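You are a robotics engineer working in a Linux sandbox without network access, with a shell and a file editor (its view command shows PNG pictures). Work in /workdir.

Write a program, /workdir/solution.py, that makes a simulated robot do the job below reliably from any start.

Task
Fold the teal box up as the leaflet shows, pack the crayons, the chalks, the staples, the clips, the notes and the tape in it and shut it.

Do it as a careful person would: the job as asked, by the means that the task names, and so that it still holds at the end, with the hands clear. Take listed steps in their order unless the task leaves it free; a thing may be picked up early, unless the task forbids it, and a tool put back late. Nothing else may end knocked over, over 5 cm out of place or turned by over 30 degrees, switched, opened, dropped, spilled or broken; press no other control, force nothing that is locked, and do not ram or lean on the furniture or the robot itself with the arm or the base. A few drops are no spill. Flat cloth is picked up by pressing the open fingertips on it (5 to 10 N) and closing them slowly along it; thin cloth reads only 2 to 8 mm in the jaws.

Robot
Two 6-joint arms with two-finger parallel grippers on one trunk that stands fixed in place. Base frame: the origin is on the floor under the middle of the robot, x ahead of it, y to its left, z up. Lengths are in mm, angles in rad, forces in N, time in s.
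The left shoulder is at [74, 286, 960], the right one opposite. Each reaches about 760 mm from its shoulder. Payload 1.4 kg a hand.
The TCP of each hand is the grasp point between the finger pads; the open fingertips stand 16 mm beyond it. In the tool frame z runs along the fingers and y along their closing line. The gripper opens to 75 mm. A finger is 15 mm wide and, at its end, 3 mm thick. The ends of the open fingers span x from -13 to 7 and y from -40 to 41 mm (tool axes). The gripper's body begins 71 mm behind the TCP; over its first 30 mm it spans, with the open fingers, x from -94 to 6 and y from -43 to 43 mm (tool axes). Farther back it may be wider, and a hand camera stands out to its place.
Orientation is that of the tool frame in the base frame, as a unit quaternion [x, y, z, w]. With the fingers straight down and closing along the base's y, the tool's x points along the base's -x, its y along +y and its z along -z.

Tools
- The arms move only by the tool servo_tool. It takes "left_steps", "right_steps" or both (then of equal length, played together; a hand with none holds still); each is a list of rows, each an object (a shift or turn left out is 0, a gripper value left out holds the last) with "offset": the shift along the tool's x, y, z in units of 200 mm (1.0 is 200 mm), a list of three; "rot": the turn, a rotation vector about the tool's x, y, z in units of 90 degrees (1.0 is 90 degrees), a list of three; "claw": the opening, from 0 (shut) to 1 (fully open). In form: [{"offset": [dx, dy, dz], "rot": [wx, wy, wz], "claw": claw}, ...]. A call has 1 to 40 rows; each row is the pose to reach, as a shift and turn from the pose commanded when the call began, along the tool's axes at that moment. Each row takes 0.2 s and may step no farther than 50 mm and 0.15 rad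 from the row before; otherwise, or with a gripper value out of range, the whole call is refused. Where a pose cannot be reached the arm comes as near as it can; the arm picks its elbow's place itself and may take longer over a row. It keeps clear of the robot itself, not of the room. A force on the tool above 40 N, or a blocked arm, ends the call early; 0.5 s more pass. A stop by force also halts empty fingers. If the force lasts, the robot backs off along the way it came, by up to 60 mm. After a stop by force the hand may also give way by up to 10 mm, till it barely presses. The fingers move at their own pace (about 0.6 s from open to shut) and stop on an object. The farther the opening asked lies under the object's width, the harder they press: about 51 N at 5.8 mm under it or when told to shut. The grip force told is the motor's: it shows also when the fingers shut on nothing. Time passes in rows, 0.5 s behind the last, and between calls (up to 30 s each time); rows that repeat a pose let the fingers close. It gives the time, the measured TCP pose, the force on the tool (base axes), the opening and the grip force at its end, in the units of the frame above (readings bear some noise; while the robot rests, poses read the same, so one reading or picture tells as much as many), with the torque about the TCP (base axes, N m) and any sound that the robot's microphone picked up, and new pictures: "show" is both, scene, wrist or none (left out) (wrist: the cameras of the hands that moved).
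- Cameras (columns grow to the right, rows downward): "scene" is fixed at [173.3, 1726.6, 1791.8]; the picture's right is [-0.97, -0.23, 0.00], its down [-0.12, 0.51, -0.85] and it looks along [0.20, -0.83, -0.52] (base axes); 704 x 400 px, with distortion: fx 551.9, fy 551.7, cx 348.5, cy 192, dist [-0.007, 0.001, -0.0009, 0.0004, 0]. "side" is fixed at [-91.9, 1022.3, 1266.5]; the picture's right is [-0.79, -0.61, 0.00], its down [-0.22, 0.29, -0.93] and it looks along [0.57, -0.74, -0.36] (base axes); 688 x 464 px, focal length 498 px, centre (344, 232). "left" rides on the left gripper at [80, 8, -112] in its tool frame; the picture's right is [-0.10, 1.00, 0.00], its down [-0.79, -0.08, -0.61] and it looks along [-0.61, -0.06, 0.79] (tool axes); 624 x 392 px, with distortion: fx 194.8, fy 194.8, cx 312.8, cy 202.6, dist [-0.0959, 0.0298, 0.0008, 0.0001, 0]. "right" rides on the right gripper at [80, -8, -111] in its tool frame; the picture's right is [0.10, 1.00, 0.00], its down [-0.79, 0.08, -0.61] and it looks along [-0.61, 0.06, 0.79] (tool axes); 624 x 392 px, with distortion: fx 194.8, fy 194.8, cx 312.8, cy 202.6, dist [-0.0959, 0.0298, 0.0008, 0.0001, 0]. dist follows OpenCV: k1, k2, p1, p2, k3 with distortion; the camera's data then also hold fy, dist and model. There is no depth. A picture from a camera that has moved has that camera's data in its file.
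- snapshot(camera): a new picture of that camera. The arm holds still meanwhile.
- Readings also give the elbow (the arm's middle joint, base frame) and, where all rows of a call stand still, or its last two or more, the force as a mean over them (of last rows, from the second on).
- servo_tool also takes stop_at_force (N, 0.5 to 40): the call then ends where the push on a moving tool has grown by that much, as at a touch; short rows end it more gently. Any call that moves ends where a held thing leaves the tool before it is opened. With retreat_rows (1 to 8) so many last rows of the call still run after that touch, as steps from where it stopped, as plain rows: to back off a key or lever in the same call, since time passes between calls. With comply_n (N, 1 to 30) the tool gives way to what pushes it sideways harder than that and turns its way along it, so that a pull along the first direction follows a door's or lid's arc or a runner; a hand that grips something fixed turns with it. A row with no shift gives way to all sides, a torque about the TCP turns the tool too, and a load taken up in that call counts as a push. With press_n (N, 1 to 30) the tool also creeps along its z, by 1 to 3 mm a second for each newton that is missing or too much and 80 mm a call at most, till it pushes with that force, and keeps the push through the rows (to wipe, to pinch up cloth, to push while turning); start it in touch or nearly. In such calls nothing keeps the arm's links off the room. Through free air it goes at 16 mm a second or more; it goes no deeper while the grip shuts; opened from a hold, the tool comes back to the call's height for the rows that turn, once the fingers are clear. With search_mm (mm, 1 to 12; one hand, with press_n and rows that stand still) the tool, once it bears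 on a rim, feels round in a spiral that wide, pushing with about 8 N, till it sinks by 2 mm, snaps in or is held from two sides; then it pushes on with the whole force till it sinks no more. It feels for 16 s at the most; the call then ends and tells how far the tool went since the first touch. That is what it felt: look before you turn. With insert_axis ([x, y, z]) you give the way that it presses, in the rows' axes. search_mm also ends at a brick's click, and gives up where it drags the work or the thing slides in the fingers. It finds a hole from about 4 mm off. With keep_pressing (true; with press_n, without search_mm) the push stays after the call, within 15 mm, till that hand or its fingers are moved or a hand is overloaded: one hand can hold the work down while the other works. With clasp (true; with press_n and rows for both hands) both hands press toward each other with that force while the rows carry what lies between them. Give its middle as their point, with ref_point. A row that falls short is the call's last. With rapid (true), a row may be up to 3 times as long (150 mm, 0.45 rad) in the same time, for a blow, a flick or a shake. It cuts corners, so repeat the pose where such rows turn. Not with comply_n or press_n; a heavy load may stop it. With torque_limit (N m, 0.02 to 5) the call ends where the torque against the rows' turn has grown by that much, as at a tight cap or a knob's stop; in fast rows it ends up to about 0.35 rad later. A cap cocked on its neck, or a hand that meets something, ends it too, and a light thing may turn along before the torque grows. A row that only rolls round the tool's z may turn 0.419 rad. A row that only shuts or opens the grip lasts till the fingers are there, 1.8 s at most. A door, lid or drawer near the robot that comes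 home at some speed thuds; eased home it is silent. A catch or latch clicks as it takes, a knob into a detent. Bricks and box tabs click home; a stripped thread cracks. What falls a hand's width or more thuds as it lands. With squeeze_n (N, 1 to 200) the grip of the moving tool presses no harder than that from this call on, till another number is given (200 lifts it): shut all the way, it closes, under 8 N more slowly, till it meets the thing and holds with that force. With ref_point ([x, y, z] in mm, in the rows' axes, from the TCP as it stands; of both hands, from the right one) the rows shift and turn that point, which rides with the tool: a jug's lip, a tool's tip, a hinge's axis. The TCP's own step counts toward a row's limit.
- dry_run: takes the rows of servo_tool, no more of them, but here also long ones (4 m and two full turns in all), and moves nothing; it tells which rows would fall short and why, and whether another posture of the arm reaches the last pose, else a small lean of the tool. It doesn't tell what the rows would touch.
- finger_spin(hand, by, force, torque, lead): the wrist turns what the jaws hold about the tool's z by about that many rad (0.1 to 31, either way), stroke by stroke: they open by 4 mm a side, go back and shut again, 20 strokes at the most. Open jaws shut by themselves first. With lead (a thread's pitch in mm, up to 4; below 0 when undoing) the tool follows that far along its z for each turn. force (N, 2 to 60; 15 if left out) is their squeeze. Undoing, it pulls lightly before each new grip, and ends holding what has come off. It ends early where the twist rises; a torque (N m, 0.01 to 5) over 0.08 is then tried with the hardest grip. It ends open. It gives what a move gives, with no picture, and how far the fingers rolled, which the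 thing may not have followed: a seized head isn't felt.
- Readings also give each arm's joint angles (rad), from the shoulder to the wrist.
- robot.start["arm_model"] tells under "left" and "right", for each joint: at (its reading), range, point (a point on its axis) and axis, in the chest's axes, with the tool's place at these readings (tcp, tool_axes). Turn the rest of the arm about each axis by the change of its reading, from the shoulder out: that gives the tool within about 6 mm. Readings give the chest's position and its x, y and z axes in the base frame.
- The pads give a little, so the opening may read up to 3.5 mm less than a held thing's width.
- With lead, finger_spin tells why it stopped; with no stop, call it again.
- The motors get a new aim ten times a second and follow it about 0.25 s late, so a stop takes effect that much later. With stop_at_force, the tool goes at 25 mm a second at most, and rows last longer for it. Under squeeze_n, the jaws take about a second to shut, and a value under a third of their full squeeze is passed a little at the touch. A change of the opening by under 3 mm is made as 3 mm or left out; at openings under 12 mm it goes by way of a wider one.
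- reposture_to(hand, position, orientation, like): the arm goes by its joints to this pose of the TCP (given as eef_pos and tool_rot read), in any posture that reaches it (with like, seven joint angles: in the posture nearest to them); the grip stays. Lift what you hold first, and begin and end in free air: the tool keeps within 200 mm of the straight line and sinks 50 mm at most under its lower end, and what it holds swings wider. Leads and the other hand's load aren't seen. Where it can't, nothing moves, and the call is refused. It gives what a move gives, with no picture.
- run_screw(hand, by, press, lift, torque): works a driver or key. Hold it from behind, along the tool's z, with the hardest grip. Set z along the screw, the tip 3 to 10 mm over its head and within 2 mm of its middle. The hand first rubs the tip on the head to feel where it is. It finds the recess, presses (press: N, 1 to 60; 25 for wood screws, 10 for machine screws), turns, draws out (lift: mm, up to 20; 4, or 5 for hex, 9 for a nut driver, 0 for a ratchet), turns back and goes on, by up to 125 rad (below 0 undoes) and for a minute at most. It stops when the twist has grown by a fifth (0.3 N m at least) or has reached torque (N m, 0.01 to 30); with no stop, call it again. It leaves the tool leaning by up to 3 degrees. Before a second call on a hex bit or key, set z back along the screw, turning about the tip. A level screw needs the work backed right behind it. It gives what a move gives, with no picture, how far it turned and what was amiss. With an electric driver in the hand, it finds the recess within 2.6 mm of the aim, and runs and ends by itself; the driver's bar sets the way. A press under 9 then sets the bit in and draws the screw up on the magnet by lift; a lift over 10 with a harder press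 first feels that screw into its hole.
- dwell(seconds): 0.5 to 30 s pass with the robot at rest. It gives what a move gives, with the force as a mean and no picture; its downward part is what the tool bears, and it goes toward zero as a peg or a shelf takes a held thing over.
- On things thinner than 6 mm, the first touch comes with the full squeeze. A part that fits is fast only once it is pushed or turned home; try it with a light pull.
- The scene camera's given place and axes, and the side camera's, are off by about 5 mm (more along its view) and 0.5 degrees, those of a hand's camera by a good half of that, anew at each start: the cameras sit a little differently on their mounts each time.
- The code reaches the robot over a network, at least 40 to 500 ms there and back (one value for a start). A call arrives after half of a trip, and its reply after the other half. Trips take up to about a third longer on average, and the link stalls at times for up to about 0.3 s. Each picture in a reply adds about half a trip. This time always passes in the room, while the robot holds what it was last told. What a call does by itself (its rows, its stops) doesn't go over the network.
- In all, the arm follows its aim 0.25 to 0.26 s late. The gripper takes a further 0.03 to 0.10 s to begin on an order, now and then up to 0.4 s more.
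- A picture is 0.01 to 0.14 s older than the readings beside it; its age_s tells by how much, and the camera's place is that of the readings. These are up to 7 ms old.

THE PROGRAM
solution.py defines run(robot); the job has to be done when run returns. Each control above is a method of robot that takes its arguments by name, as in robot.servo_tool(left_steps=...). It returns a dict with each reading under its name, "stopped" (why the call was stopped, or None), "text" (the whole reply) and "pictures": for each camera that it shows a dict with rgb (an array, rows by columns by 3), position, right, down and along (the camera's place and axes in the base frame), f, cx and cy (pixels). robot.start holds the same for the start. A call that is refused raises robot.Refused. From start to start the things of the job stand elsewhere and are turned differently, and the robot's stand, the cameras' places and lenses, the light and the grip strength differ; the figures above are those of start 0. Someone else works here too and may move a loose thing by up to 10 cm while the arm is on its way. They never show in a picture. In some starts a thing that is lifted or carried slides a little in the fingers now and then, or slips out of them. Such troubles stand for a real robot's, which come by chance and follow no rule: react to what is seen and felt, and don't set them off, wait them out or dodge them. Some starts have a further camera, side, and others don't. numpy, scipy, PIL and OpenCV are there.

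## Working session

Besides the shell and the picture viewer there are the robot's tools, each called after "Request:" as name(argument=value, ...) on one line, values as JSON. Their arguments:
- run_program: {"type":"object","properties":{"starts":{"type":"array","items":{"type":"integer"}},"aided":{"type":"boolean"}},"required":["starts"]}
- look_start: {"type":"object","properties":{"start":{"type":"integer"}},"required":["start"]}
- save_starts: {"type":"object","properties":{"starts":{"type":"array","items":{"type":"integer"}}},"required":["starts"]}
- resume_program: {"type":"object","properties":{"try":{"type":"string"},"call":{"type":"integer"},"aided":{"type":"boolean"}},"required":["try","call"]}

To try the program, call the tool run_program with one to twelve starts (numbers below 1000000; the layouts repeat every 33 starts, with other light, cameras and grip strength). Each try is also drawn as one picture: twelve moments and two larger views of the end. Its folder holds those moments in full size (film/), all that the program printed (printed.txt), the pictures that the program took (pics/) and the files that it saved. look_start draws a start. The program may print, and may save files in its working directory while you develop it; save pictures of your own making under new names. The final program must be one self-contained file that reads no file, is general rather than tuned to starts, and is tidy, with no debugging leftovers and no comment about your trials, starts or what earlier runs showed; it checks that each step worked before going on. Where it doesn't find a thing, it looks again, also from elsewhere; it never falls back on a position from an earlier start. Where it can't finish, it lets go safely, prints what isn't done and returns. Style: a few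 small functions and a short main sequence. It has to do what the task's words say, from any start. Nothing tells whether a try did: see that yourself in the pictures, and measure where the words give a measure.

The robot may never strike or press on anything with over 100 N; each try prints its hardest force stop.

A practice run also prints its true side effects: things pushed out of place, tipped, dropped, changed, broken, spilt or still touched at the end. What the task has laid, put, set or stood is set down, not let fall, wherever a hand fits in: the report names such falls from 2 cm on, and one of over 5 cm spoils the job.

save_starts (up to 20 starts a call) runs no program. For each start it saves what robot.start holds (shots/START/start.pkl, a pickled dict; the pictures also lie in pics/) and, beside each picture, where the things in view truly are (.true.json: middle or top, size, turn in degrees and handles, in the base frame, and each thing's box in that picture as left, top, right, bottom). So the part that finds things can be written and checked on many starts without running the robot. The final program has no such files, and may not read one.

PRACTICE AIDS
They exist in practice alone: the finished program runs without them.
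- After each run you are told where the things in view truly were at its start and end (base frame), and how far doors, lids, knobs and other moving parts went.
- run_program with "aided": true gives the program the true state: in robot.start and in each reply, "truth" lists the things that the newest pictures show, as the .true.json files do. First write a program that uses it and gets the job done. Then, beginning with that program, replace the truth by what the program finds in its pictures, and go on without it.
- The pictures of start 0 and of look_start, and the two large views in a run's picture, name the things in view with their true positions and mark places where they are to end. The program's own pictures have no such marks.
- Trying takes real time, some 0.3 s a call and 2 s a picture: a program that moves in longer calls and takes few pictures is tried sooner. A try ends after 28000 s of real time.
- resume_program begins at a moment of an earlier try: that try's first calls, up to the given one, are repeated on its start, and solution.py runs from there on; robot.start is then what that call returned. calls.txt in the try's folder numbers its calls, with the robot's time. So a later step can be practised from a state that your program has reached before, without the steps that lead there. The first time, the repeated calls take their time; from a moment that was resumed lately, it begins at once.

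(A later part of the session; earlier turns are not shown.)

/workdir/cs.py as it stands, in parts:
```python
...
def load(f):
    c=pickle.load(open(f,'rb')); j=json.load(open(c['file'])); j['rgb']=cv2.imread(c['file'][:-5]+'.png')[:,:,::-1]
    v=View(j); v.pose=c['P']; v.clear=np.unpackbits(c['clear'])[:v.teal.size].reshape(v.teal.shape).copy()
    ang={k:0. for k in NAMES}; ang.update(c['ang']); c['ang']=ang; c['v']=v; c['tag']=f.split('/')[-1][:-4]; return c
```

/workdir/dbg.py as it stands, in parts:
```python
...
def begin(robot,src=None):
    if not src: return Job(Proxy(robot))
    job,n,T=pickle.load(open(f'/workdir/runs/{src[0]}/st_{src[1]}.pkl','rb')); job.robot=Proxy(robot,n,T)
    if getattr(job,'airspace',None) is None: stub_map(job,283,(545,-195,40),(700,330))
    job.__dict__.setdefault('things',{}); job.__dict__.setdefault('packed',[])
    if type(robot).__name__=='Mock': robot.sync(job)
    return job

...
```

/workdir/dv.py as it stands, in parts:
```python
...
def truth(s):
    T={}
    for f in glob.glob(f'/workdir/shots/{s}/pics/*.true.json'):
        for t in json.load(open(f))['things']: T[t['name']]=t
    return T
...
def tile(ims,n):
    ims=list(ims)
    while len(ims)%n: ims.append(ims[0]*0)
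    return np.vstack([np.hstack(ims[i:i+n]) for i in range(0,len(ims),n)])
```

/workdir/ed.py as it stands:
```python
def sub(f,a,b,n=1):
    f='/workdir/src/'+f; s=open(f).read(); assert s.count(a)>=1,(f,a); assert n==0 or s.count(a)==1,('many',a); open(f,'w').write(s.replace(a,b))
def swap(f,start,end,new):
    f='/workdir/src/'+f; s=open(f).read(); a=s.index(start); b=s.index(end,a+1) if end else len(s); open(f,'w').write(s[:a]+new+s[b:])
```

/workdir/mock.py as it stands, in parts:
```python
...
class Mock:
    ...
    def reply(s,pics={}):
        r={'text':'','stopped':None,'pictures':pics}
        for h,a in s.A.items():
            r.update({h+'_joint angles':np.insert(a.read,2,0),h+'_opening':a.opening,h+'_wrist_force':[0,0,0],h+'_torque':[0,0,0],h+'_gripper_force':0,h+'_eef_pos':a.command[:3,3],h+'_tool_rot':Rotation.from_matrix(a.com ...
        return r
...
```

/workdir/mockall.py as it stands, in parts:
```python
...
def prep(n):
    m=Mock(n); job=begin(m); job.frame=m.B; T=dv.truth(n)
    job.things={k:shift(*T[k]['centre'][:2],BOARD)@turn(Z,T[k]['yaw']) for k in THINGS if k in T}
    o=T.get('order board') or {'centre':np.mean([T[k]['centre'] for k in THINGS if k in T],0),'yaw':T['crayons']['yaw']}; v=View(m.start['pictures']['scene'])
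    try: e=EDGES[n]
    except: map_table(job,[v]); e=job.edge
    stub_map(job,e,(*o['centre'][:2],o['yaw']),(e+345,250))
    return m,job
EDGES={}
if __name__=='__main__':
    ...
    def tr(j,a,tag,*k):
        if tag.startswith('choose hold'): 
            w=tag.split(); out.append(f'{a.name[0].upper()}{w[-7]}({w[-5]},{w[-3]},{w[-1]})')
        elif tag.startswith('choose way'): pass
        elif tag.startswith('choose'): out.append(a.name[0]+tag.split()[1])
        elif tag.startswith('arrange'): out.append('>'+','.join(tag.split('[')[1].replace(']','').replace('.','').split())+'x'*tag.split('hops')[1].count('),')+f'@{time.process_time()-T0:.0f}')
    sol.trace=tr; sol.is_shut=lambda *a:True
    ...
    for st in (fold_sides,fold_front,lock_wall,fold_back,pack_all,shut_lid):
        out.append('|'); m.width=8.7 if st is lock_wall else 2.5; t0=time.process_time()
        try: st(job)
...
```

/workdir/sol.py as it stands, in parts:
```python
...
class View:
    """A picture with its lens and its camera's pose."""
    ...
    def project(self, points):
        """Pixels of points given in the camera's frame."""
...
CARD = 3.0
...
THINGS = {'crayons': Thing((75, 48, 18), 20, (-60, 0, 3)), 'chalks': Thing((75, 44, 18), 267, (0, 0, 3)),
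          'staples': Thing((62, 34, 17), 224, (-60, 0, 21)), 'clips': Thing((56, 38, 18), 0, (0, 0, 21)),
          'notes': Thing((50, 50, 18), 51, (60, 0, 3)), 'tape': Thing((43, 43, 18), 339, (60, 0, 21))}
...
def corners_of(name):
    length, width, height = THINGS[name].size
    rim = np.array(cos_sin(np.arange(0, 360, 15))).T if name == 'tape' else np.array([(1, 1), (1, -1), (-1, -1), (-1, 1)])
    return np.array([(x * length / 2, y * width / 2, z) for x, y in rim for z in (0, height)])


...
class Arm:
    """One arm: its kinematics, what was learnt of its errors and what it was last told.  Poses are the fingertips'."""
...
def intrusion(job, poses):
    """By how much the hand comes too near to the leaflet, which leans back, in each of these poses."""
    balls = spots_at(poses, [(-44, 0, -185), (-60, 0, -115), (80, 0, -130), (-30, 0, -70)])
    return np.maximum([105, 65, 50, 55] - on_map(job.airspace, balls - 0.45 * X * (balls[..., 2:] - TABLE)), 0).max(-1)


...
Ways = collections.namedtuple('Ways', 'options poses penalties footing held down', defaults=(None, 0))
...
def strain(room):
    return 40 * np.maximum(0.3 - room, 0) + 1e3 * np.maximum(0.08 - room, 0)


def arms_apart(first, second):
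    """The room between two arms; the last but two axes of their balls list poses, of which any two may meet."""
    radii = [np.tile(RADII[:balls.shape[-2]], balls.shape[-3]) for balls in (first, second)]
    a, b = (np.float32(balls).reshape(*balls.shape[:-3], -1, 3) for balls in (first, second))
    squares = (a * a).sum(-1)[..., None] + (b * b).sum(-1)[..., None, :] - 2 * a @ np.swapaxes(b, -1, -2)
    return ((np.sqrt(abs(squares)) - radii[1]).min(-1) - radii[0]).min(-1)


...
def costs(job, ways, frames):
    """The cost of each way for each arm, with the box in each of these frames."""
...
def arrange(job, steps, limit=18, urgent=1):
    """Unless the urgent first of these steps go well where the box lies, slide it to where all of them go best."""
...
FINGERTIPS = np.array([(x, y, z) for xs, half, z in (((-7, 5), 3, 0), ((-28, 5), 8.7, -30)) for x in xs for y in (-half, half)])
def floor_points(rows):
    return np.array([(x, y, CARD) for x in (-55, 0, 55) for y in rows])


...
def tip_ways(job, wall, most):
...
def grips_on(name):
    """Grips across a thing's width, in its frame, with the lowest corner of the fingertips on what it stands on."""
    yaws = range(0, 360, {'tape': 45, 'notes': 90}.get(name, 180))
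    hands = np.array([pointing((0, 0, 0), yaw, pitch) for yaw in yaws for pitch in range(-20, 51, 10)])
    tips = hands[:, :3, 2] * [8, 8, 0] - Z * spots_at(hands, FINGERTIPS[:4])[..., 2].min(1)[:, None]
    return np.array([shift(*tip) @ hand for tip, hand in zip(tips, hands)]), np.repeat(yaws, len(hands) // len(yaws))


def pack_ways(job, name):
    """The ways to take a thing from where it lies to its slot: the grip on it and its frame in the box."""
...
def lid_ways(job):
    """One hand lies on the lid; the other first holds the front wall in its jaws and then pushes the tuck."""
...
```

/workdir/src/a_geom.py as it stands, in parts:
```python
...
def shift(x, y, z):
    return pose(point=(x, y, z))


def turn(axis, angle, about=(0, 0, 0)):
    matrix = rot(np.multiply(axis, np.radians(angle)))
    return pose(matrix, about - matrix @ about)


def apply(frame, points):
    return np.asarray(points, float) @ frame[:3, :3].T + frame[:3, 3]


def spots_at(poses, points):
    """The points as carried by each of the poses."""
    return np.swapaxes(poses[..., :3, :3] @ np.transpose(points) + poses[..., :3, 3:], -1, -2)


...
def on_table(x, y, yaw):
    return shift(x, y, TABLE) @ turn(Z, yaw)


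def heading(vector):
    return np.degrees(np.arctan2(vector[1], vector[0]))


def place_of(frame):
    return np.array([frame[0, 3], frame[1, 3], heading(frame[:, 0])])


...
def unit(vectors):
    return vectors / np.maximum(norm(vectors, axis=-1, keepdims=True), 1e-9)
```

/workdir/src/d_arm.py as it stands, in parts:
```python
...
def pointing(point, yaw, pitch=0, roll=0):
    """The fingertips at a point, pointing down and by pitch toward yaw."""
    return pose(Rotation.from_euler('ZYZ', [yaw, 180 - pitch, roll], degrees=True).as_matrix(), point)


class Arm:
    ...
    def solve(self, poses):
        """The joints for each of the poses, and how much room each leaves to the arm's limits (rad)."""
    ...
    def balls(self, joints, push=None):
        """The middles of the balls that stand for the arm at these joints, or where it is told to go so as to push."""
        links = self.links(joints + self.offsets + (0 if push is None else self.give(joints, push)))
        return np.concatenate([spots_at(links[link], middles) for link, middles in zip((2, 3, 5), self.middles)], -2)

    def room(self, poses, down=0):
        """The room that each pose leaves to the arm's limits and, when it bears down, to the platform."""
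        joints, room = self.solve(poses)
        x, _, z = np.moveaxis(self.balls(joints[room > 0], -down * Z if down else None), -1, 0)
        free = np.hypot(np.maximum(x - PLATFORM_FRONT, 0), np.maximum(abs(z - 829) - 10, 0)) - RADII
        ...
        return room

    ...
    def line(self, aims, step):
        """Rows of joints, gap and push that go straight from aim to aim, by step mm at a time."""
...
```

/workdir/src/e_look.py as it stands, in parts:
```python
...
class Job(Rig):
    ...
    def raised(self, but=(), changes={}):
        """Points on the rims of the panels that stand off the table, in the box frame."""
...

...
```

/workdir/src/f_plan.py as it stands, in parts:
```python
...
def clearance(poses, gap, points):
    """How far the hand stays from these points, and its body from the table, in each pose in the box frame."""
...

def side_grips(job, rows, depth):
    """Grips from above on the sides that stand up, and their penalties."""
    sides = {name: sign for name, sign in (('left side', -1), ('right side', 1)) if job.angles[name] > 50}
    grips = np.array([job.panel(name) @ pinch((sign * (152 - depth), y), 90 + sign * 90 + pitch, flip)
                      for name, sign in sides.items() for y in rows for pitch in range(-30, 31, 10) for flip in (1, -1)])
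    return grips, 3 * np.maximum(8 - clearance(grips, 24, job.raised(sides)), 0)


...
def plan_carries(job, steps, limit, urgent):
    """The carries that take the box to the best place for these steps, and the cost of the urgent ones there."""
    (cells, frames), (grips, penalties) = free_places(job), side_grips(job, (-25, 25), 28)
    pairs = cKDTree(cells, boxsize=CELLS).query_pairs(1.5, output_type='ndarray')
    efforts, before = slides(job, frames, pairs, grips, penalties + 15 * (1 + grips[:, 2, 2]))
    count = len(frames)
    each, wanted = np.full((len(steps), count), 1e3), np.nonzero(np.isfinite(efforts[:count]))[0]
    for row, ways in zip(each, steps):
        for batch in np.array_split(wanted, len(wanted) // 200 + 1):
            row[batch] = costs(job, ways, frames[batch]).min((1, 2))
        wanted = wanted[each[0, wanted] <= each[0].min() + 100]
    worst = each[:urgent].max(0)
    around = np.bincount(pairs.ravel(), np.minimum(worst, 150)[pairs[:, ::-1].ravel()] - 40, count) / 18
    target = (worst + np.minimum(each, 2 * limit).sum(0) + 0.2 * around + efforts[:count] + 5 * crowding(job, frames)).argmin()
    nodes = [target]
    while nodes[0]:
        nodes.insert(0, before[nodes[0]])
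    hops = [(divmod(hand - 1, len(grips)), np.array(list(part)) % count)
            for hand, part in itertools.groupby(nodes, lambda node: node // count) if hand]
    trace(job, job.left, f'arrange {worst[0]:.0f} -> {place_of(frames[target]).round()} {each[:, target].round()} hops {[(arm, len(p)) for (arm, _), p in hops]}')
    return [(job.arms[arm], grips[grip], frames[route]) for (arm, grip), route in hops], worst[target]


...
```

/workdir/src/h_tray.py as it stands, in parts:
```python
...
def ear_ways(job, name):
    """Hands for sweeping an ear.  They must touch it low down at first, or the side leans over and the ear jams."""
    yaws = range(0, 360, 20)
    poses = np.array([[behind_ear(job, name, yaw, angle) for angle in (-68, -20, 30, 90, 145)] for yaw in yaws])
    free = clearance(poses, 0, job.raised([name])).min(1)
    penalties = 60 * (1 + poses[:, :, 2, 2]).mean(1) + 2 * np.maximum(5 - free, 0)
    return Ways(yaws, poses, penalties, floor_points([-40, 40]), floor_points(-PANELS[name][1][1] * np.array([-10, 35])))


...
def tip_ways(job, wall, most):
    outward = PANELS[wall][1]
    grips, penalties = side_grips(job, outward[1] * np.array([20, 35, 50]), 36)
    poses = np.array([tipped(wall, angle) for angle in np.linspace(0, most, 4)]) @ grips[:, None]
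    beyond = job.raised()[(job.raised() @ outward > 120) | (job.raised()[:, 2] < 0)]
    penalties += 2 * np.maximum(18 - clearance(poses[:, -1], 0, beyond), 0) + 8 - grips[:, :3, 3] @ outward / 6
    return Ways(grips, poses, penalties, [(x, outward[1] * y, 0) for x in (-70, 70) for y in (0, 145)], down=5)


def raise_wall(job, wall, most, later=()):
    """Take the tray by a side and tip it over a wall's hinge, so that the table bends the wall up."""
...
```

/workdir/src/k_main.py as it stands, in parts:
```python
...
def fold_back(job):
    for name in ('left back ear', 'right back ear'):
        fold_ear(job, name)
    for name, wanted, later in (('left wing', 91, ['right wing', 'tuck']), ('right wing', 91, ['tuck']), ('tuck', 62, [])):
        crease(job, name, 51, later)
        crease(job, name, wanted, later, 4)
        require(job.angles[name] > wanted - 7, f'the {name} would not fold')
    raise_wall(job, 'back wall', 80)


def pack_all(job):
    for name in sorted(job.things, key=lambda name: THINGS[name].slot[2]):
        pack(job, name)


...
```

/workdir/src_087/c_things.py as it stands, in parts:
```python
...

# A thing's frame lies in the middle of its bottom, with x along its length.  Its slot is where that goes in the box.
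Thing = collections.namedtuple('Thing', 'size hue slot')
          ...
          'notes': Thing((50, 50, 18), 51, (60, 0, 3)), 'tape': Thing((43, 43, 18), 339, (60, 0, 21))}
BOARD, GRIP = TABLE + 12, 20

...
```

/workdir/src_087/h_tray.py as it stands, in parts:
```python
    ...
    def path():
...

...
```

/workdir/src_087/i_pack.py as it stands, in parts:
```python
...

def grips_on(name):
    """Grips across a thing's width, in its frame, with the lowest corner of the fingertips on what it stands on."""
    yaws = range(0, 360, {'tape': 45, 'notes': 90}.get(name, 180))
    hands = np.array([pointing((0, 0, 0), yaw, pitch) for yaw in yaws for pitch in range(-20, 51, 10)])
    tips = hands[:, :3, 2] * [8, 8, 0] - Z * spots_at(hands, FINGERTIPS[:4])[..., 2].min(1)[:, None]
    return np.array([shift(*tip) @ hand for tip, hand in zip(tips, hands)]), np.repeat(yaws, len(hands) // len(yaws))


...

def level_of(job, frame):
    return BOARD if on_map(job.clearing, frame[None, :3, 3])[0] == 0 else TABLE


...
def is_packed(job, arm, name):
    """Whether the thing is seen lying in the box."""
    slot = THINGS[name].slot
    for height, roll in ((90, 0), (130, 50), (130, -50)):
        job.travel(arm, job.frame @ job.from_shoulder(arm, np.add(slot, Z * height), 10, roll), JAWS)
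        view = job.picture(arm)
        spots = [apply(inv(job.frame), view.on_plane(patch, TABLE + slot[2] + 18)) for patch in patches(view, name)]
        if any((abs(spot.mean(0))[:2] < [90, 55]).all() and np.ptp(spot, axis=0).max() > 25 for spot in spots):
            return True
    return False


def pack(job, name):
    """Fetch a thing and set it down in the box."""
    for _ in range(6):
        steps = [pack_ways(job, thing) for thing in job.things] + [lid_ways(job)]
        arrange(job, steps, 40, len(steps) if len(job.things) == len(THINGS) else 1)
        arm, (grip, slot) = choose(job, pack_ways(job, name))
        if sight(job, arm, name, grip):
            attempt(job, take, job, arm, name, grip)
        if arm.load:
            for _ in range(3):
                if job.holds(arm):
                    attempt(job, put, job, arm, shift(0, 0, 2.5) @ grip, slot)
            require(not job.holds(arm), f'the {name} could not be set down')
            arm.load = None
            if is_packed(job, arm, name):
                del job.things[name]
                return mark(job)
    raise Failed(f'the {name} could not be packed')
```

```bash
cd /workdir; export OMP_NUM_THREADS=1 OPENBLAS_NUM_THREADS=1; cat > /tmp/t.py <<'EOF'
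import sys; sys.path.insert(0,'/workdir')
from dbg import *
S,hit,A,B,_,_=pickle.load(open('/workdir/dry3.pkl','rb'))
st=pickle.load(open('/workdir/shots/1/start.pkl','rb')); arms={n:Arm(st,n) for n in ('left','right')}
d=np.array([arms_apart(arms[s[0][0].name].balls(arms[s[0][0].name].solve(s[1][None])[0]),arms[s[0][1].name].balls(arms[s[0][1].name].solve(s[2][None])[0])) for s in S])
print(np.percentile(d[hit],[0,5,25,50,75,95,100]),np.sort(d[~hit])[:10],len(d))
print([ (n,a.room(a.parked[None]), a.parked[:3,3]) for n,a in arms.items()])
job,n,T=pickle.load(open('/workdir/runs/087_start8/st_794.pkl','rb'))
for wall,most in (('back wall',80),):
    w=tip_ways(job,wall,most)
    for i in np.argsort(w.penalties)[:14]: print(w.options[i][:3,3],w.options[i][:3,2],w.options[i][:3,0],round(w.penalties[i],1), w.poses[i,-1][:3,3], w.poses[i,-1][:3,2])
EOF
python3 /tmp/t.py
```

```text
[-48.6 -32.  -15.5  -6.3  -1.5   6.4  11.8] [-55.1 -43.5 -42.4 -40.7 -40.4 -39.1 -34.6 -33.5 -33.  -32.9] 388
[('left', array([0.2]), array([211.1, 480. , 970. ])), ('right', array([0.2]), array([ 211.1, -480. ,  970. ]))]
[106.5  20.   11. ] [-0.   0.5 -0.9] [-0.  -0.9 -0.5] 46.7 [106.5  75.5  55.1] [-0.  -0.8 -0.6]
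[-106.5   20.    11. ] [ 0.   0.5 -0.9] [ 0.  -0.9 -0.5] 46.7 [-106.5   75.5   55.1] [ 0.  -0.8 -0.6]
[106.5  20.   11. ] [-0.   0.5 -0.9] [0.  0.9 0.5] 63.1 [106.5  75.5  55.1] [-0.  -0.8 -0.6]
[-106.5   20.    11. ] [ 0.   0.5 -0.9] [-0.   0.9  0.5] 63.1 [-106.5   75.5   55.1] [ 0.  -0.8 -0.6]
[106.5  20.   11. ] [-0.   0.3 -0.9] [0.  0.9 0.3] 65.5 [106.5  75.5  55.1] [-0.  -0.9 -0.5]
[-106.5   20.    11. ] [ 0.   0.3 -0.9] [-0.   0.9  0.3] 65.5 [-106.5   75.5   55.1] [ 0.  -0.9 -0.5]
[106.5  35.   11. ] [-0.   0.5 -0.9] [-0.  -0.9 -0.5] 67.4 [106.5  78.1  40.3] [-0.  -0.8 -0.6]
[-106.5   35.    11. ] [ 0.   0.5 -0.9] [ 0.  -0.9 -0.5] 67.4 [-106.5   78.1   40.3] [ 0.  -0.8 -0.6]
[-106.5   20.    11. ] [ 0.   0.2 -1. ] [-0.   1.   0.2] 68.0 [-106.5   75.5   55.1] [ 0.  -0.9 -0.3]
[106.5  20.   11. ] [-0.   0.2 -1. ] [0.  1.  0.2] 68.0 [106.5  75.5  55.1] [-0.  -0.9 -0.3]
[106.5  50.   11. ] [-0.   0.3 -0.9] [0.  0.9 0.3] 73.3 [106.5  80.7  25.5] [-0.  -0.9 -0.5]
[-106.5   50.    11. ] [ 0.   0.3 -0.9] [-0.   0.9  0.3] 73.3 [-106.5   80.7   25.5] [ 0.  -0.9 -0.5]
[106.5  20.   11. ] [-0.   0.3 -0.9] [-0.  -0.9 -0.3] 77.6 [106.5  75.5  55.1] [-0.  -0.9 -0.5]
[-106.5   20.    11. ] [ 0.   0.3 -0.9] [ 0.  -0.9 -0.3] 77.6 [-106.5   75.5   55.1] [ 0.  -0.9 -0.5]
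```

```bash
cd /workdir; cat > /tmp/e2.py <<'EOF'
import sys; sys.path.insert(0,'/workdir')
from ed import *
sub('f_plan.py','def side_grips(job, rows, depth):','def side_grips(job, rows, pitches, depth):')
sub('f_plan.py','for pitch in range(-30, 31, 10) for flip','for pitch in pitches for flip')
sub('f_plan.py','side_grips(job, (-25, 25), 28)','side_grips(job, (-25, 25), range(-30, 31, 15), 28)')
sub('h_tray.py','side_grips(job, outward[1] * np.array([20, 35, 50]), 36)','side_grips(job, outward[1] * np.array([20, 33, 46]), range(-40, 41, 10), 36)')
sub('h_tray.py','np.maximum(18 - clearance(poses[:, -1], 0, beyond), 0)','np.maximum(12 - clearance(poses[:, -1], 0, beyond), 0)')
sub('h_tray.py','np.array([-10, 35])','np.array([0, 42])')
sub('k_main.py',"raise_wall(job, 'back wall', 80)","raise_wall(job, 'back wall', 76)")
EOF
python3 /tmp/e2.py; python3 mk.py; export OMP_NUM_THREADS=1 OPENBLAS_NUM_THREADS=1; python3 /tmp/t.py | tail -14 | head -6; (python3 mockall.py 4 9 2>&1 | tail -20) & (python3 mockall.py 3 14 | tail -20); wait
```

```text
[106.5  20.   11. ] [-0.   0.6 -0.8] [-0.  -0.8 -0.6] 8.8 [106.5  75.5  55.1] [-0.  -0.6 -0.8]
[-106.5   20.    11. ] [ 0.   0.6 -0.8] [ 0.  -0.8 -0.6] 8.8 [-106.5   75.5   55.1] [ 0.  -0.6 -0.8]
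[106.5  33.   11. ] [-0.   0.6 -0.8] [-0.  -0.8 -0.6] 23.3 [106.5  77.7  42.3] [-0.  -0.6 -0.8]
[-106.5   33.    11. ] [ 0.   0.6 -0.8] [ 0.  -0.8 -0.6] 23.4 [-106.5   77.7   42.3] [ 0.  -0.6 -0.8]
[106.5  20.   11. ] [-0.   0.5 -0.9] [-0.  -0.9 -0.5] 34.7 [106.5  75.5  55.1] [-0.  -0.8 -0.6]
[-106.5   20.    11. ] [ 0.   0.5 -0.9] [ 0.  -0.9 -0.5] 34.7 [-106.5   75.5   55.1] [ 0.  -0.8 -0.6]
4 e204 [342. 160.  15.] | l0 l0 l0 l18 l18 l18 | >417,190,15x@12 R108(47,16,4) >317,280,15x@18 L59(3,17,6) l5 | >392,250,45x@25 L134(-15,10,18) l0 | >317,220,-120xxx@34 L26(41,9,9) >317,220,0xxx@43 L29(19,17,9) >242,220,-45x@51 l0 l0 l0 l0 l0 l0 l0 l0 >317,250,-15x@74 l5 | r34 r31 l0 r36 r31 l1 | L11(43,21,10) rows 4188
9 e348 [516. 316.  43.] | l33 l33 >491,316,88x@10 l0 l0 l0 l0 | >416,316,-137x@21 L43(57,5,10) >441,166,148x@27 L11(40,26,4) l5 | L13(36,20,6) l0 | >441,166,-32x@43 L34(19,9,6) >466,136,73x@52 L20(32,10,2) >591,256,103x@60 l0 l0 l0 l0 l0 l0 >516,376,163x@75 l0 l0 >441,346,-167x@87 l5 | >416,136,-2x@95 r224 r21 >416,136,-2@103 r481 >416,136,-2@109 r192 r21 l4 | L3(46,37,3) rows 4050
3 e316 [ 465.  228. -100.] | l0 l0 l0 l0 l0 l0 | L60(25,2,6) >440,138,140x@28 L9(46,14,4) l8 | L18(33,17,6) l0 | >440,78,-25x@44 L20(24,15,4) >440,108,50x@55 L13(29,12,2) >590,108,80x@65 l0 l0 l0 l0 l0 l0 >440,108,5x@80 l0 l0 >415,198,-25x@98 l5 | >390,18,-10x@108 r5 r2 r10 r2 r2 r8 | L3(46,37,3) rows 3792
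14 e244 [318. 139.  28.] | l0 l0 l0 >393,139,43x@16 l0 l0 l0 | R16(51,14,2) >418,169,118x@27 L10(57,11,2) >393,259,163x@39 l0 | L8(45,14,7) l0 | >343,169,-107x@52 L26(23,10,4) >343,199,-2x@61 L32(13,13,4) >493,139,43x@72 l0 l0 l0 l0 l0 l0 l5 l5 >393,319,-2x@102 l5 | >343,49,-2x@117 r0 r0 l2 r0 r0 l0 | L3(48,37,3) rows 3926
```

```bash
cd /workdir; python3 - <<'EOF'
s=open('/workdir/mockall.py').read()
s=s.replace("""tag.split('[')[1].replace(']','').replace('.','').split())+""","""tag.split('[')[1].replace(']','').replace('.','').split())+'='+','.join(tag.split('[')[2].split(']')[0].replace('.','').split())+""")
s=s.replace("        out.append('|');","        pickle.dump(job,open(f'/tmp/m/job_{n}_{st.__name__}.pkl','wb')); out.append('|');")
open('/workdir/mockall.py','w').write(s)
EOF
export OMP_NUM_THREADS=1 OPENBLAS_NUM_THREADS=1; (python3 mockall.py 4 2>&1 | tail -20) & (python3 mockall.py 9 | tail -20); wait; python3 - <<'EOF'
import sys; sys.path.insert(0,'/workdir')
import dv
for n in (4,9):
    T=dv.truth(n); print(n,{k:(t['centre'][:2],round(t['yaw'])) for k,t in T.items() if 'teal box ' not in k and 'centre' in t and 'yaw' in t})
EOF
```

```text
4 e204 [342. 160.  15.] | l0 l0 l0 l18 l18 l18 | >417,190,15=111x@12 R108(47,16,4) >317,280,15=15x@17 L59(3,17,6) l5 | >392,250,45=31,0x@25 L134(-15,10,18) l0 | >317,220,-120=11xxx@33 L26(41,9,9) >317,220,0=6xxx@42 L29(19,17,9) >242,220,-45=0,0,0x@50 l0 l0 l0 l0 l0 l0 l0 l0 >317,250,-15=5x@75 l5 | r34 r31 l0 r36 r31 l1 | L11(43,21,10) rows 4188
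9 e348 [516. 316.  43.] | l33 l33 >491,316,88=0x@10 l0 l0 l0 l0 | >416,316,-137=13x@20 L43(57,5,10) >441,166,148=7x@26 L11(40,26,4) l5 | L13(36,20,6) l0 | >441,166,-32=7x@42 L34(19,9,6) >466,136,73=6x@52 L20(32,10,2) >591,256,103=0,0,152x@61 l0 l0 l0 l0 l0 l0 >516,376,163=0x@75 l0 l0 >441,346,-167=5x@89 l5 | >416,136,-2=224,21,192,21,481,4,3x@97 r224 r21 >416,136,-2=192,21,481,4,3@106 r481 >416,136,-2=192,21,4,3@112 r192 r21 l4 | L3(46,37,3) rows 4050
4 {'teal box': ([342.0, 160.0], 15), 'crayons': ([503.0, -194.0], -133), 'chalks': ([428.0, -274.0], -133), 'staples': ([439.0, -134.0], -133), 'clips': ([364.0, -214.0], -133), 'notes': ([375.0, -74.0], -133), 'tape': ([300.0, -154.0], -133)}
9 {'teal box': ([516.0, 316.0], 43), 'crayons': ([716.0, -165.0], -170), 'chalks': ([607.0, -184.0], -170), 'staples': ([701.0, -79.0], -170), 'clips': ([592.0, -97.0], -170), 'notes': ([686.0, 8.0], -170), 'tape': ([577.0, -11.0], -170)}
```

```bash
cd /workdir; cat mont.py; python3 -c "
import cv2,numpy as np
ims=[cv2.imread(f'/workdir/shots/{n}/pics/000_scene.png') for n in (4,9)]
cv2.imwrite('/workdir/v/a.png',np.hstack([cv2.resize(i[80:330,120:500],None,fx=2,fy=2) for i in ims]))"
```

```text
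import sys,glob,cv2,numpy as np
d=sorted(glob.glob('/workdir/runs/'+sys.argv[1]+'*'))[-1]; pat=sys.argv[2] if len(sys.argv)>2 else 'k_*'; n=int(sys.argv[3]) if len(sys.argv)>3 else 3; sc=float(sys.argv[4]) if len(sys.argv)>4 else 1
fs=sorted(sum((glob.glob(d+'/'+p+'.[pj][np]g') for p in pat.split(',')),[])); ims=[cv2.resize(cv2.imread(f),(int(624*sc),int(392*sc)),interpolation=cv2.INTER_AREA if sc<1 else cv2.INTER_CUBIC) for f in fs]
while len(ims)%n: ims.append(ims[0]*0)
cv2.imwrite('/workdir/v/a.png',np.vstack([np.hstack(ims[i:i+n]) for i in range(0,len(ims),n)])); print(d,len(fs))
```

View /workdir/v/a.png

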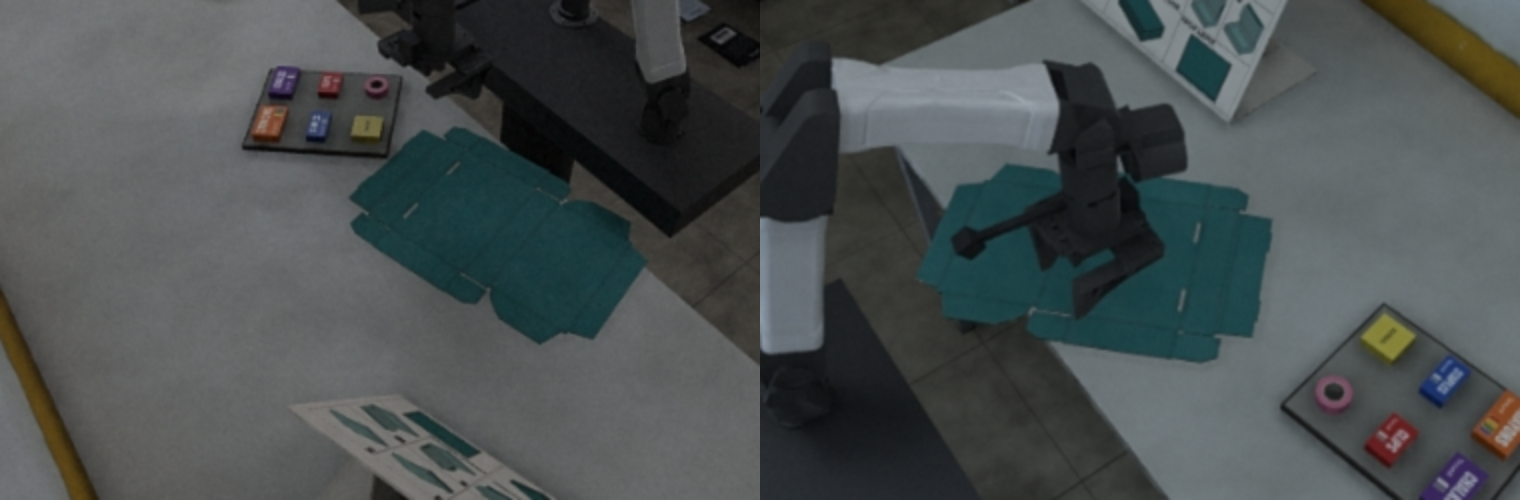

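```bash
cd /workdir; export OMP_NUM_THREADS=1 OPENBLAS_NUM_THREADS=1; cat > /tmp/t.py <<'EOF'
import sys; sys.path.insert(0,'/workdir')
from mock import *
ims=[]
for n in (4,9,14,28,29,3):
    m=Mock(n); job=begin(m); job.frame=m.B; v=View(m.start['pictures']['scene'])
    px=v.project(apply(inv(v.pose),MAP_POINTS)); im=cv2.remap(np.asarray(m.start['pictures']['scene']['rgb'])[:,:,::-1].copy(),np.float32(px[...,0]),np.float32(px[...,1]),cv2.INTER_LINEAR)
    im=cv2.resize(np.clip(im*1.6,0,255).astype(np.uint8),None,fx=1.5,fy=1.5)
    for x in range(0,1000,100): cv2.line(im,(0,int(x/4*1.5)),(10,int(x/4*1.5)),(0,255,255)); cv2.putText(im,str(x),(12,int(x/4*1.5)+4),0,.35,(0,255,255))
    for y in range(-600,800,100): cv2.line(im,(int((y+600)/4*1.5),0),(int((y+600)/4*1.5),375),(0,90,90)); cv2.putText(im,str(y),(int((y+600)/4*1.5)-10,370),0,.3,(0,255,255))
    cv2.putText(im,str(n),(450,25),0,.8,(0,0,255),2); ims.append(im)
cv2.imwrite('/workdir/v/a.png',np.vstack([np.hstack(ims[:3]),np.hstack(ims[3:])]))
EOF
python3 /tmp/t.py
```

```text
(no output)
```

View /workdir/v/a.png

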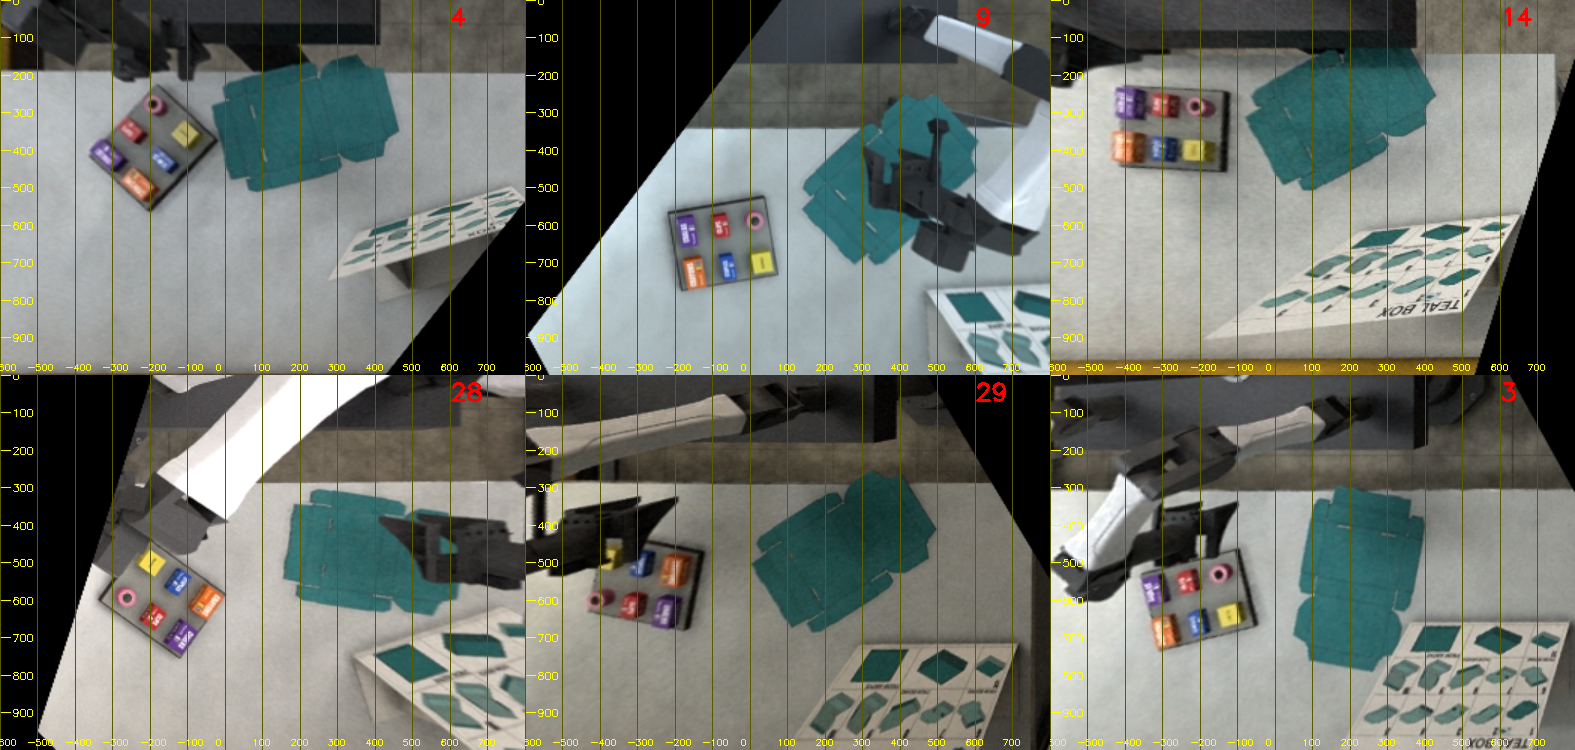

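```bash
cd /workdir; export OMP_NUM_THREADS=1 OPENBLAS_NUM_THREADS=1; sed -i 's/(e+345,250))/(e+345,380))/; s/^EDGES={}/EDGES={4:188,9:340,14:145,28:285,29:288,3:305,1:250}/' mockall.py; cat > /tmp/t.py <<'EOF'
import sys; sys.path.insert(0,'/workdir')
from dbg import *
job=pickle.load(open('/tmp/m/job_9_pack_all.pkl','rb')); job.frame=on_table(416,136,-2)
for name in ('notes','crayons'):
    (grips,yaws),frame,width=grips_on(name),job.things[name],THINGS[name].size[1]
    others=[apply(inv(frame)@job.things[o],corners_of(o)) for o in job.things if o!=name]
    room=clearance(grips,width+24,np.vstack([*others,-Z*1e3])); arm=job.right
    print(name,place_of(frame)); w=pack_ways(job,name); c=costs(job,w,job.frame[None])[0,1]
    free=clearance(w.poses,width+6,job.raised()).min(1); n=len(grips)
    for i in range(n):
        g=grips[i]; r=arm.room((frame@g)[None])[0]
        if r>-0.7: print(yaws[i],round(np.degrees(np.arccos(-g[2,2]))),'room %.2f %.2f'%(r,arm.room((frame@shift(0,0,60)@g)[None])[0]),'others %.0f'%room[i],'intr %.0f'%intrusion(job,frame@g),'free',free[[i,i+n]],'cost',c[[i,i+n]],arm.solve(frame@g)[0].round(2)*100)
print(arm.low,arm.high)
EOF
python3 /tmp/t.py; (python3 mockall.py 4 2>&1 | tail -20) & (python3 mockall.py 14 | tail -20); wait
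```

```text
notes [ 686.    8. -170.]
180 40 room -0.70 -0.79 others 11 intr 0 free [2.6 3.3] cost [ 958.7 4315.2] [ 49. 153.  24.  70. 177.  25.]
180 50 room -0.13 -0.18 others -5 intr 0 free [-0.3 -0.3] cost [ 481.4 4486.3] [ 51. 158.  24.  48. 182.  22.]
crayons [ 716. -165. -170.]
180 40 room -0.17 -0.26 others 3 intr 0 free [4.3 3.6] cost [ 425.6 2526.4] [ 21. 153.  24.  67. 159.   2.]
180 50 room 0.39 0.34 others -8 intr 0 free [-0.3 -0.3] cost [ 224.1 2936.8] [ 21. 126.  91.  11. 160.   2.]
[-2.6 -1.5  0.  -1.5  0.  -2.1] [3.  2.1 3.1 1.5 3.1 2.1]
4 e188 [342. 160.  15.] | l0 l0 l0 l18 l18 l18 | >417,250,75=31x@13 L35(22,20,12) >417,220,120=7x@20 L10(56,11,2) >392,220,135=9,7x@30 l9 | L15(28,27,6) l0 | >342,190,-105=5x@41 L25(23,10,4) >317,190,0=6x@51 L34(19,17,11) >242,190,-45=0,0,0x@61 l0 l0 l0 l0 l0 l0 l0 l0 l5 | >342,70,15=0,3,0,3,0,1,6x@88 r0 r3 l0 r0 r3 l1 | L6(47,37,3) rows 4013
14 e145 [318. 139.  28.] | l0 l0 l0 >393,139,43=0x@14 l0 l0 l0 | R16(51,14,2) >418,199,133=7x@26 L12(38,25,4) >368,229,163=0,8x@36 l0 | L14(36,13,7) l0 | >393,79,-62=6x@49 L10(33,13,0) >418,109,58=4x@58 L12(28,20,0) >268,289,-137=0,0,0x@68 l0 l0 l0 l0 l0 l0 l0 l0 l13 | >343,49,-2=0,0,0,0,2,0,3xxx@97 r0 r0 l2 r0 r0 l0 | L3(48,37,3) rows 3907
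```

```bash
cd /workdir; cat > /tmp/e3.py <<'EOF'
import sys; sys.path.insert(0,'/workdir')
from ed import *
swap('c_things.py',"# A thing's frame","BOARD, GRIP",'''# A thing's frame lies in the middle of its bottom, with x along its length.  They go into the box in three stacks.
Thing = collections.namedtuple('Thing', 'size hue stack')
THINGS = {'crayons': Thing((75, 48, 18), 20, -60), 'clips': Thing((56, 38, 18), 0, 0), 'notes': Thing((50, 50, 18), 51, 60),
          'chalks': Thing((75, 44, 18), 267, -60), 'staples': Thing((62, 34, 17), 224, 0), 'tape': Thing((43, 43, 18), 339, 60)}
''')
swap('i_pack.py','def grips_on(','def level_of(','''def slot_of(job, name):
    """Where a thing goes in the box: on the floor, or on the other one of its stack if that is packed."""
    stack = THINGS[name].stack
    below = sum(thing.size[2] for other, thing in THINGS.items() if thing.stack == stack and other not in job.things)
    return np.array([stack, 10, CARD + below])


def grips_on(name):
    """Grips across a thing's width, in its frame, with the fingertips on what it stands on; their yaws and penalties."""
    yaws = range(0, 360, {'tape': 30, 'notes': 90}.get(name, 180))
    kinds = [(pitch, 8) for pitch in range(-20, 51, 10)]
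    kinds += [(pitch, 21 - THINGS[name].size[0] / 2) for pitch in (30, 40, 46, 52) if name != 'tape']
    yaws, pitches, aheads = np.array([(yaw, *kind) for yaw in yaws for kind in kinds]).T
    hands = np.array([pointing((0, 0, 0), yaw, pitch) for yaw, pitch in zip(yaws, pitches)])
    hands[:, :3, 3] = hands[:, :3, 2] * [1, 1, 0] * aheads[:, None] / np.where(aheads < 8, np.hypot(*hands[:, :2, 2].T), 1)[:, None] \\
        - Z * spots_at(hands, FINGERTIPS[:4])[..., 2].min(1)[:, None]
    return hands, yaws, 15 * (1 + hands[:, 2, 2]) + 8 * (aheads < 8)


def pack_ways(job, name):
    """The ways to take a thing from where it lies to its slot: the grip on it and its frame in the box."""
    (grips, yaws, penalties), frame, width = grips_on(name), job.things[name], THINGS[name].size[1]
    others = [apply(inv(frame) @ job.things[other], corners_of(other)) for other in job.things if other != name]
    room = clearance(shift(0, 0, 8) @ grips, width + 24, np.vstack([*others, -Z * 1e3]) + 8 * Z)
    fetching = [strain(np.minimum(arm.room(frame @ grips), arm.room(frame @ shift(0, 0, 60) @ grips)))
                + 3 * intrusion(job, frame @ grips) + 6 * np.maximum(8 - room, 0) + penalties for arm in job.arms]
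    options = [(grip, shift(*slot_of(job, name)) @ turn(Z, way - yaw)) for way in (90, -90) for grip, yaw in zip(grips, yaws)]
    poses = np.array([[shift(0, 0, height) @ slot @ grip for height in (3, 70)] for grip, slot in options])
    free = clearance(poses, width + 6, job.raised()).min(1)
    return Ways(options, poses, np.tile(fetching, 2) + 8 * np.maximum(4 - free, 0), floor_points([-60, 60]))


''')
sub('i_pack.py','slot = THINGS[name].slot','slot = slot_of(job, name)')
sub('k_main.py','''    for name in sorted(job.things, key=lambda name: THINGS[name].slot[2]):
        pack(job, name)
''','''    """Pack the things, the easiest first, with the box where the lid can be shut too."""
    arrange(job, [pack_ways(job, name) for name in job.things] + [lid_ways(job)], 40, len(job.things) + 1)
    while job.things:
        pack(job, min(job.things, key=lambda name: max(costs(job, pack_ways(job, name), job.frame[None]).min(), 20)))
''')
sub('i_pack.py','''        steps = [pack_ways(job, thing) for thing in job.things] + [lid_ways(job)]
        arrange(job, steps, 40, len(steps) if len(job.things) == len(THINGS) else 1)
''','''        arrange(job, [pack_ways(job, name), lid_ways(job)], 60)
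''')
EOF
python3 /tmp/e3.py; python3 mk.py; export OMP_NUM_THREADS=1 OPENBLAS_NUM_THREADS=1; cat > /tmp/t.py <<'EOF'
import sys; sys.path.insert(0,'/workdir')
from dbg import *
import dv
job=pickle.load(open('/tmp/m/job_9_pack_all.pkl','rb'))
job.airspace[:]=500
for n in range(33):
    T=dv.truth(n); job.things={k:shift(*T[k]['centre'][:2],BOARD)@turn(Z,T[k]['yaw']) for k in THINGS if k in T}; out=[]
    while job.things:
        r={}
        for k in job.things:
            w=pack_ways(job,k); i=np.unravel_index(w.penalties.argmin(),w.penalties.shape); g=w.options[i[1]][0]
            r[k]=(w.penalties.min(),'lr'[i[0]],np.degrees(np.arccos(-g[2,2])),job.arms[i[0]].room((job.things[k]@g)[None])[0],g[:2,3]@unit(g[:2,2]))
        k=min(r,key=lambda k:max(r[k][0],20)); del job.things[k]
        if r[k][0]>12: out.append(f'{k}:{r[k][0]:.0f}{r[k][1]} p{r[k][2]:.0f} r{r[k][3]:.2f} a{r[k][4]:.0f}')
    print(n,out)
EOF
python3 /tmp/t.py
```

```text
0 []
1 []
2 []
3 []
4 []
5 []
6 []
7 []
8 []
9 ['crayons:13r p46 r0.51 a-16', 'staples:17r p46 r0.26 a-10', 'notes:85r p52 r0.12 a-4']
10 []
11 []
12 []
13 []
14 []
15 []
16 []
17 ['crayons:67r p20 r0.14 a3', 'chalks:128r p0 r0.11 a0']
18 []
19 []
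20 []
21 []
22 []
23 []
24 ['chalks:14r p46 r0.33 a-16']
25 ['chalks:13r p46 r0.41 a-16']
26 []
27 []
28 ['crayons:12l p40 r0.38 a-16', 'chalks:262r p52 r-0.03 a-16']
29 []
30 ['staples:85r p52 r0.15 a-10', 'chalks:1018r p52 r-0.67 a-16', 'crayons:1432r p52 r-1.15 a-16']
31 []
32 []/tmp/t.py:12: RuntimeWarning: invalid value encountered in arccos
  r[k]=(w.penalties.min(),'lr'[i[0]],np.degrees(np.arccos(-g[2,2])),job.arms[i[0]].room((job.things[k]@g)[None])[0],g[:2,3]@unit(g[:2,2]))
```

```bash
cd /workdir; export OMP_NUM_THREADS=1 OPENBLAS_NUM_THREADS=1; cat > /tmp/t2.py <<'EOF'
import sys; sys.path.insert(0,'/workdir')
from dbg import *
import dv
for n in (17,28,30,9):
    T=dv.truth(n); print(n,[(k,T[k]['centre'][:2],round(norm(np.subtract(T[k]['centre'][:2],[60,-300]))),round(heading(np.subtract(T[k]['centre'][:2],[60,-300])))) for k in THINGS],T['crayons']['yaw'])
EOF
python3 /tmp/t2.py
```

```text
17 [('crayons', [571.0, -156.0], 531, 16), ('clips', [495.0, -275.0], 436, 3), ('notes', [396.0, -175.0], 358, 20), ('chalks', [583.0, -265.0], 524, 4), ('staples', [483.0, -166.0], 444, 18), ('tape', [408.0, -284.0], 348, 3)] -84.0
28 [('crayons', [600.0, -72.0], 586, 23), ('clips', [637.0, -208.0], 584, 9), ('notes', [497.0, -215.0], 445, 11), ('chalks', [689.0, -137.0], 650, 15), ('staples', [548.0, -143.0], 513, 18), ('tape', [585.0, -279.0], 525, 2)] -36.0
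30 [('crayons', [723.0, -59.0], 705, 20), ('clips', [609.0, -142.0], 571, 16), ('notes', [553.0, -13.0], 570, 30), ('chalks', [694.0, -165.0], 648, 12), ('staples', [638.0, -36.0], 635, 25), ('tape', [524.0, -119.0], 498, 21)] -105.0
9 [('crayons', [716.0, -165.0], 670, 12), ('clips', [592.0, -97.0], 569, 21), ('notes', [686.0, 8.0], 698, 26), ('chalks', [607.0, -184.0], 559, 12), ('staples', [701.0, -79.0], 678, 19), ('tape', [577.0, -11.0], 592, 29)] -170.0
```

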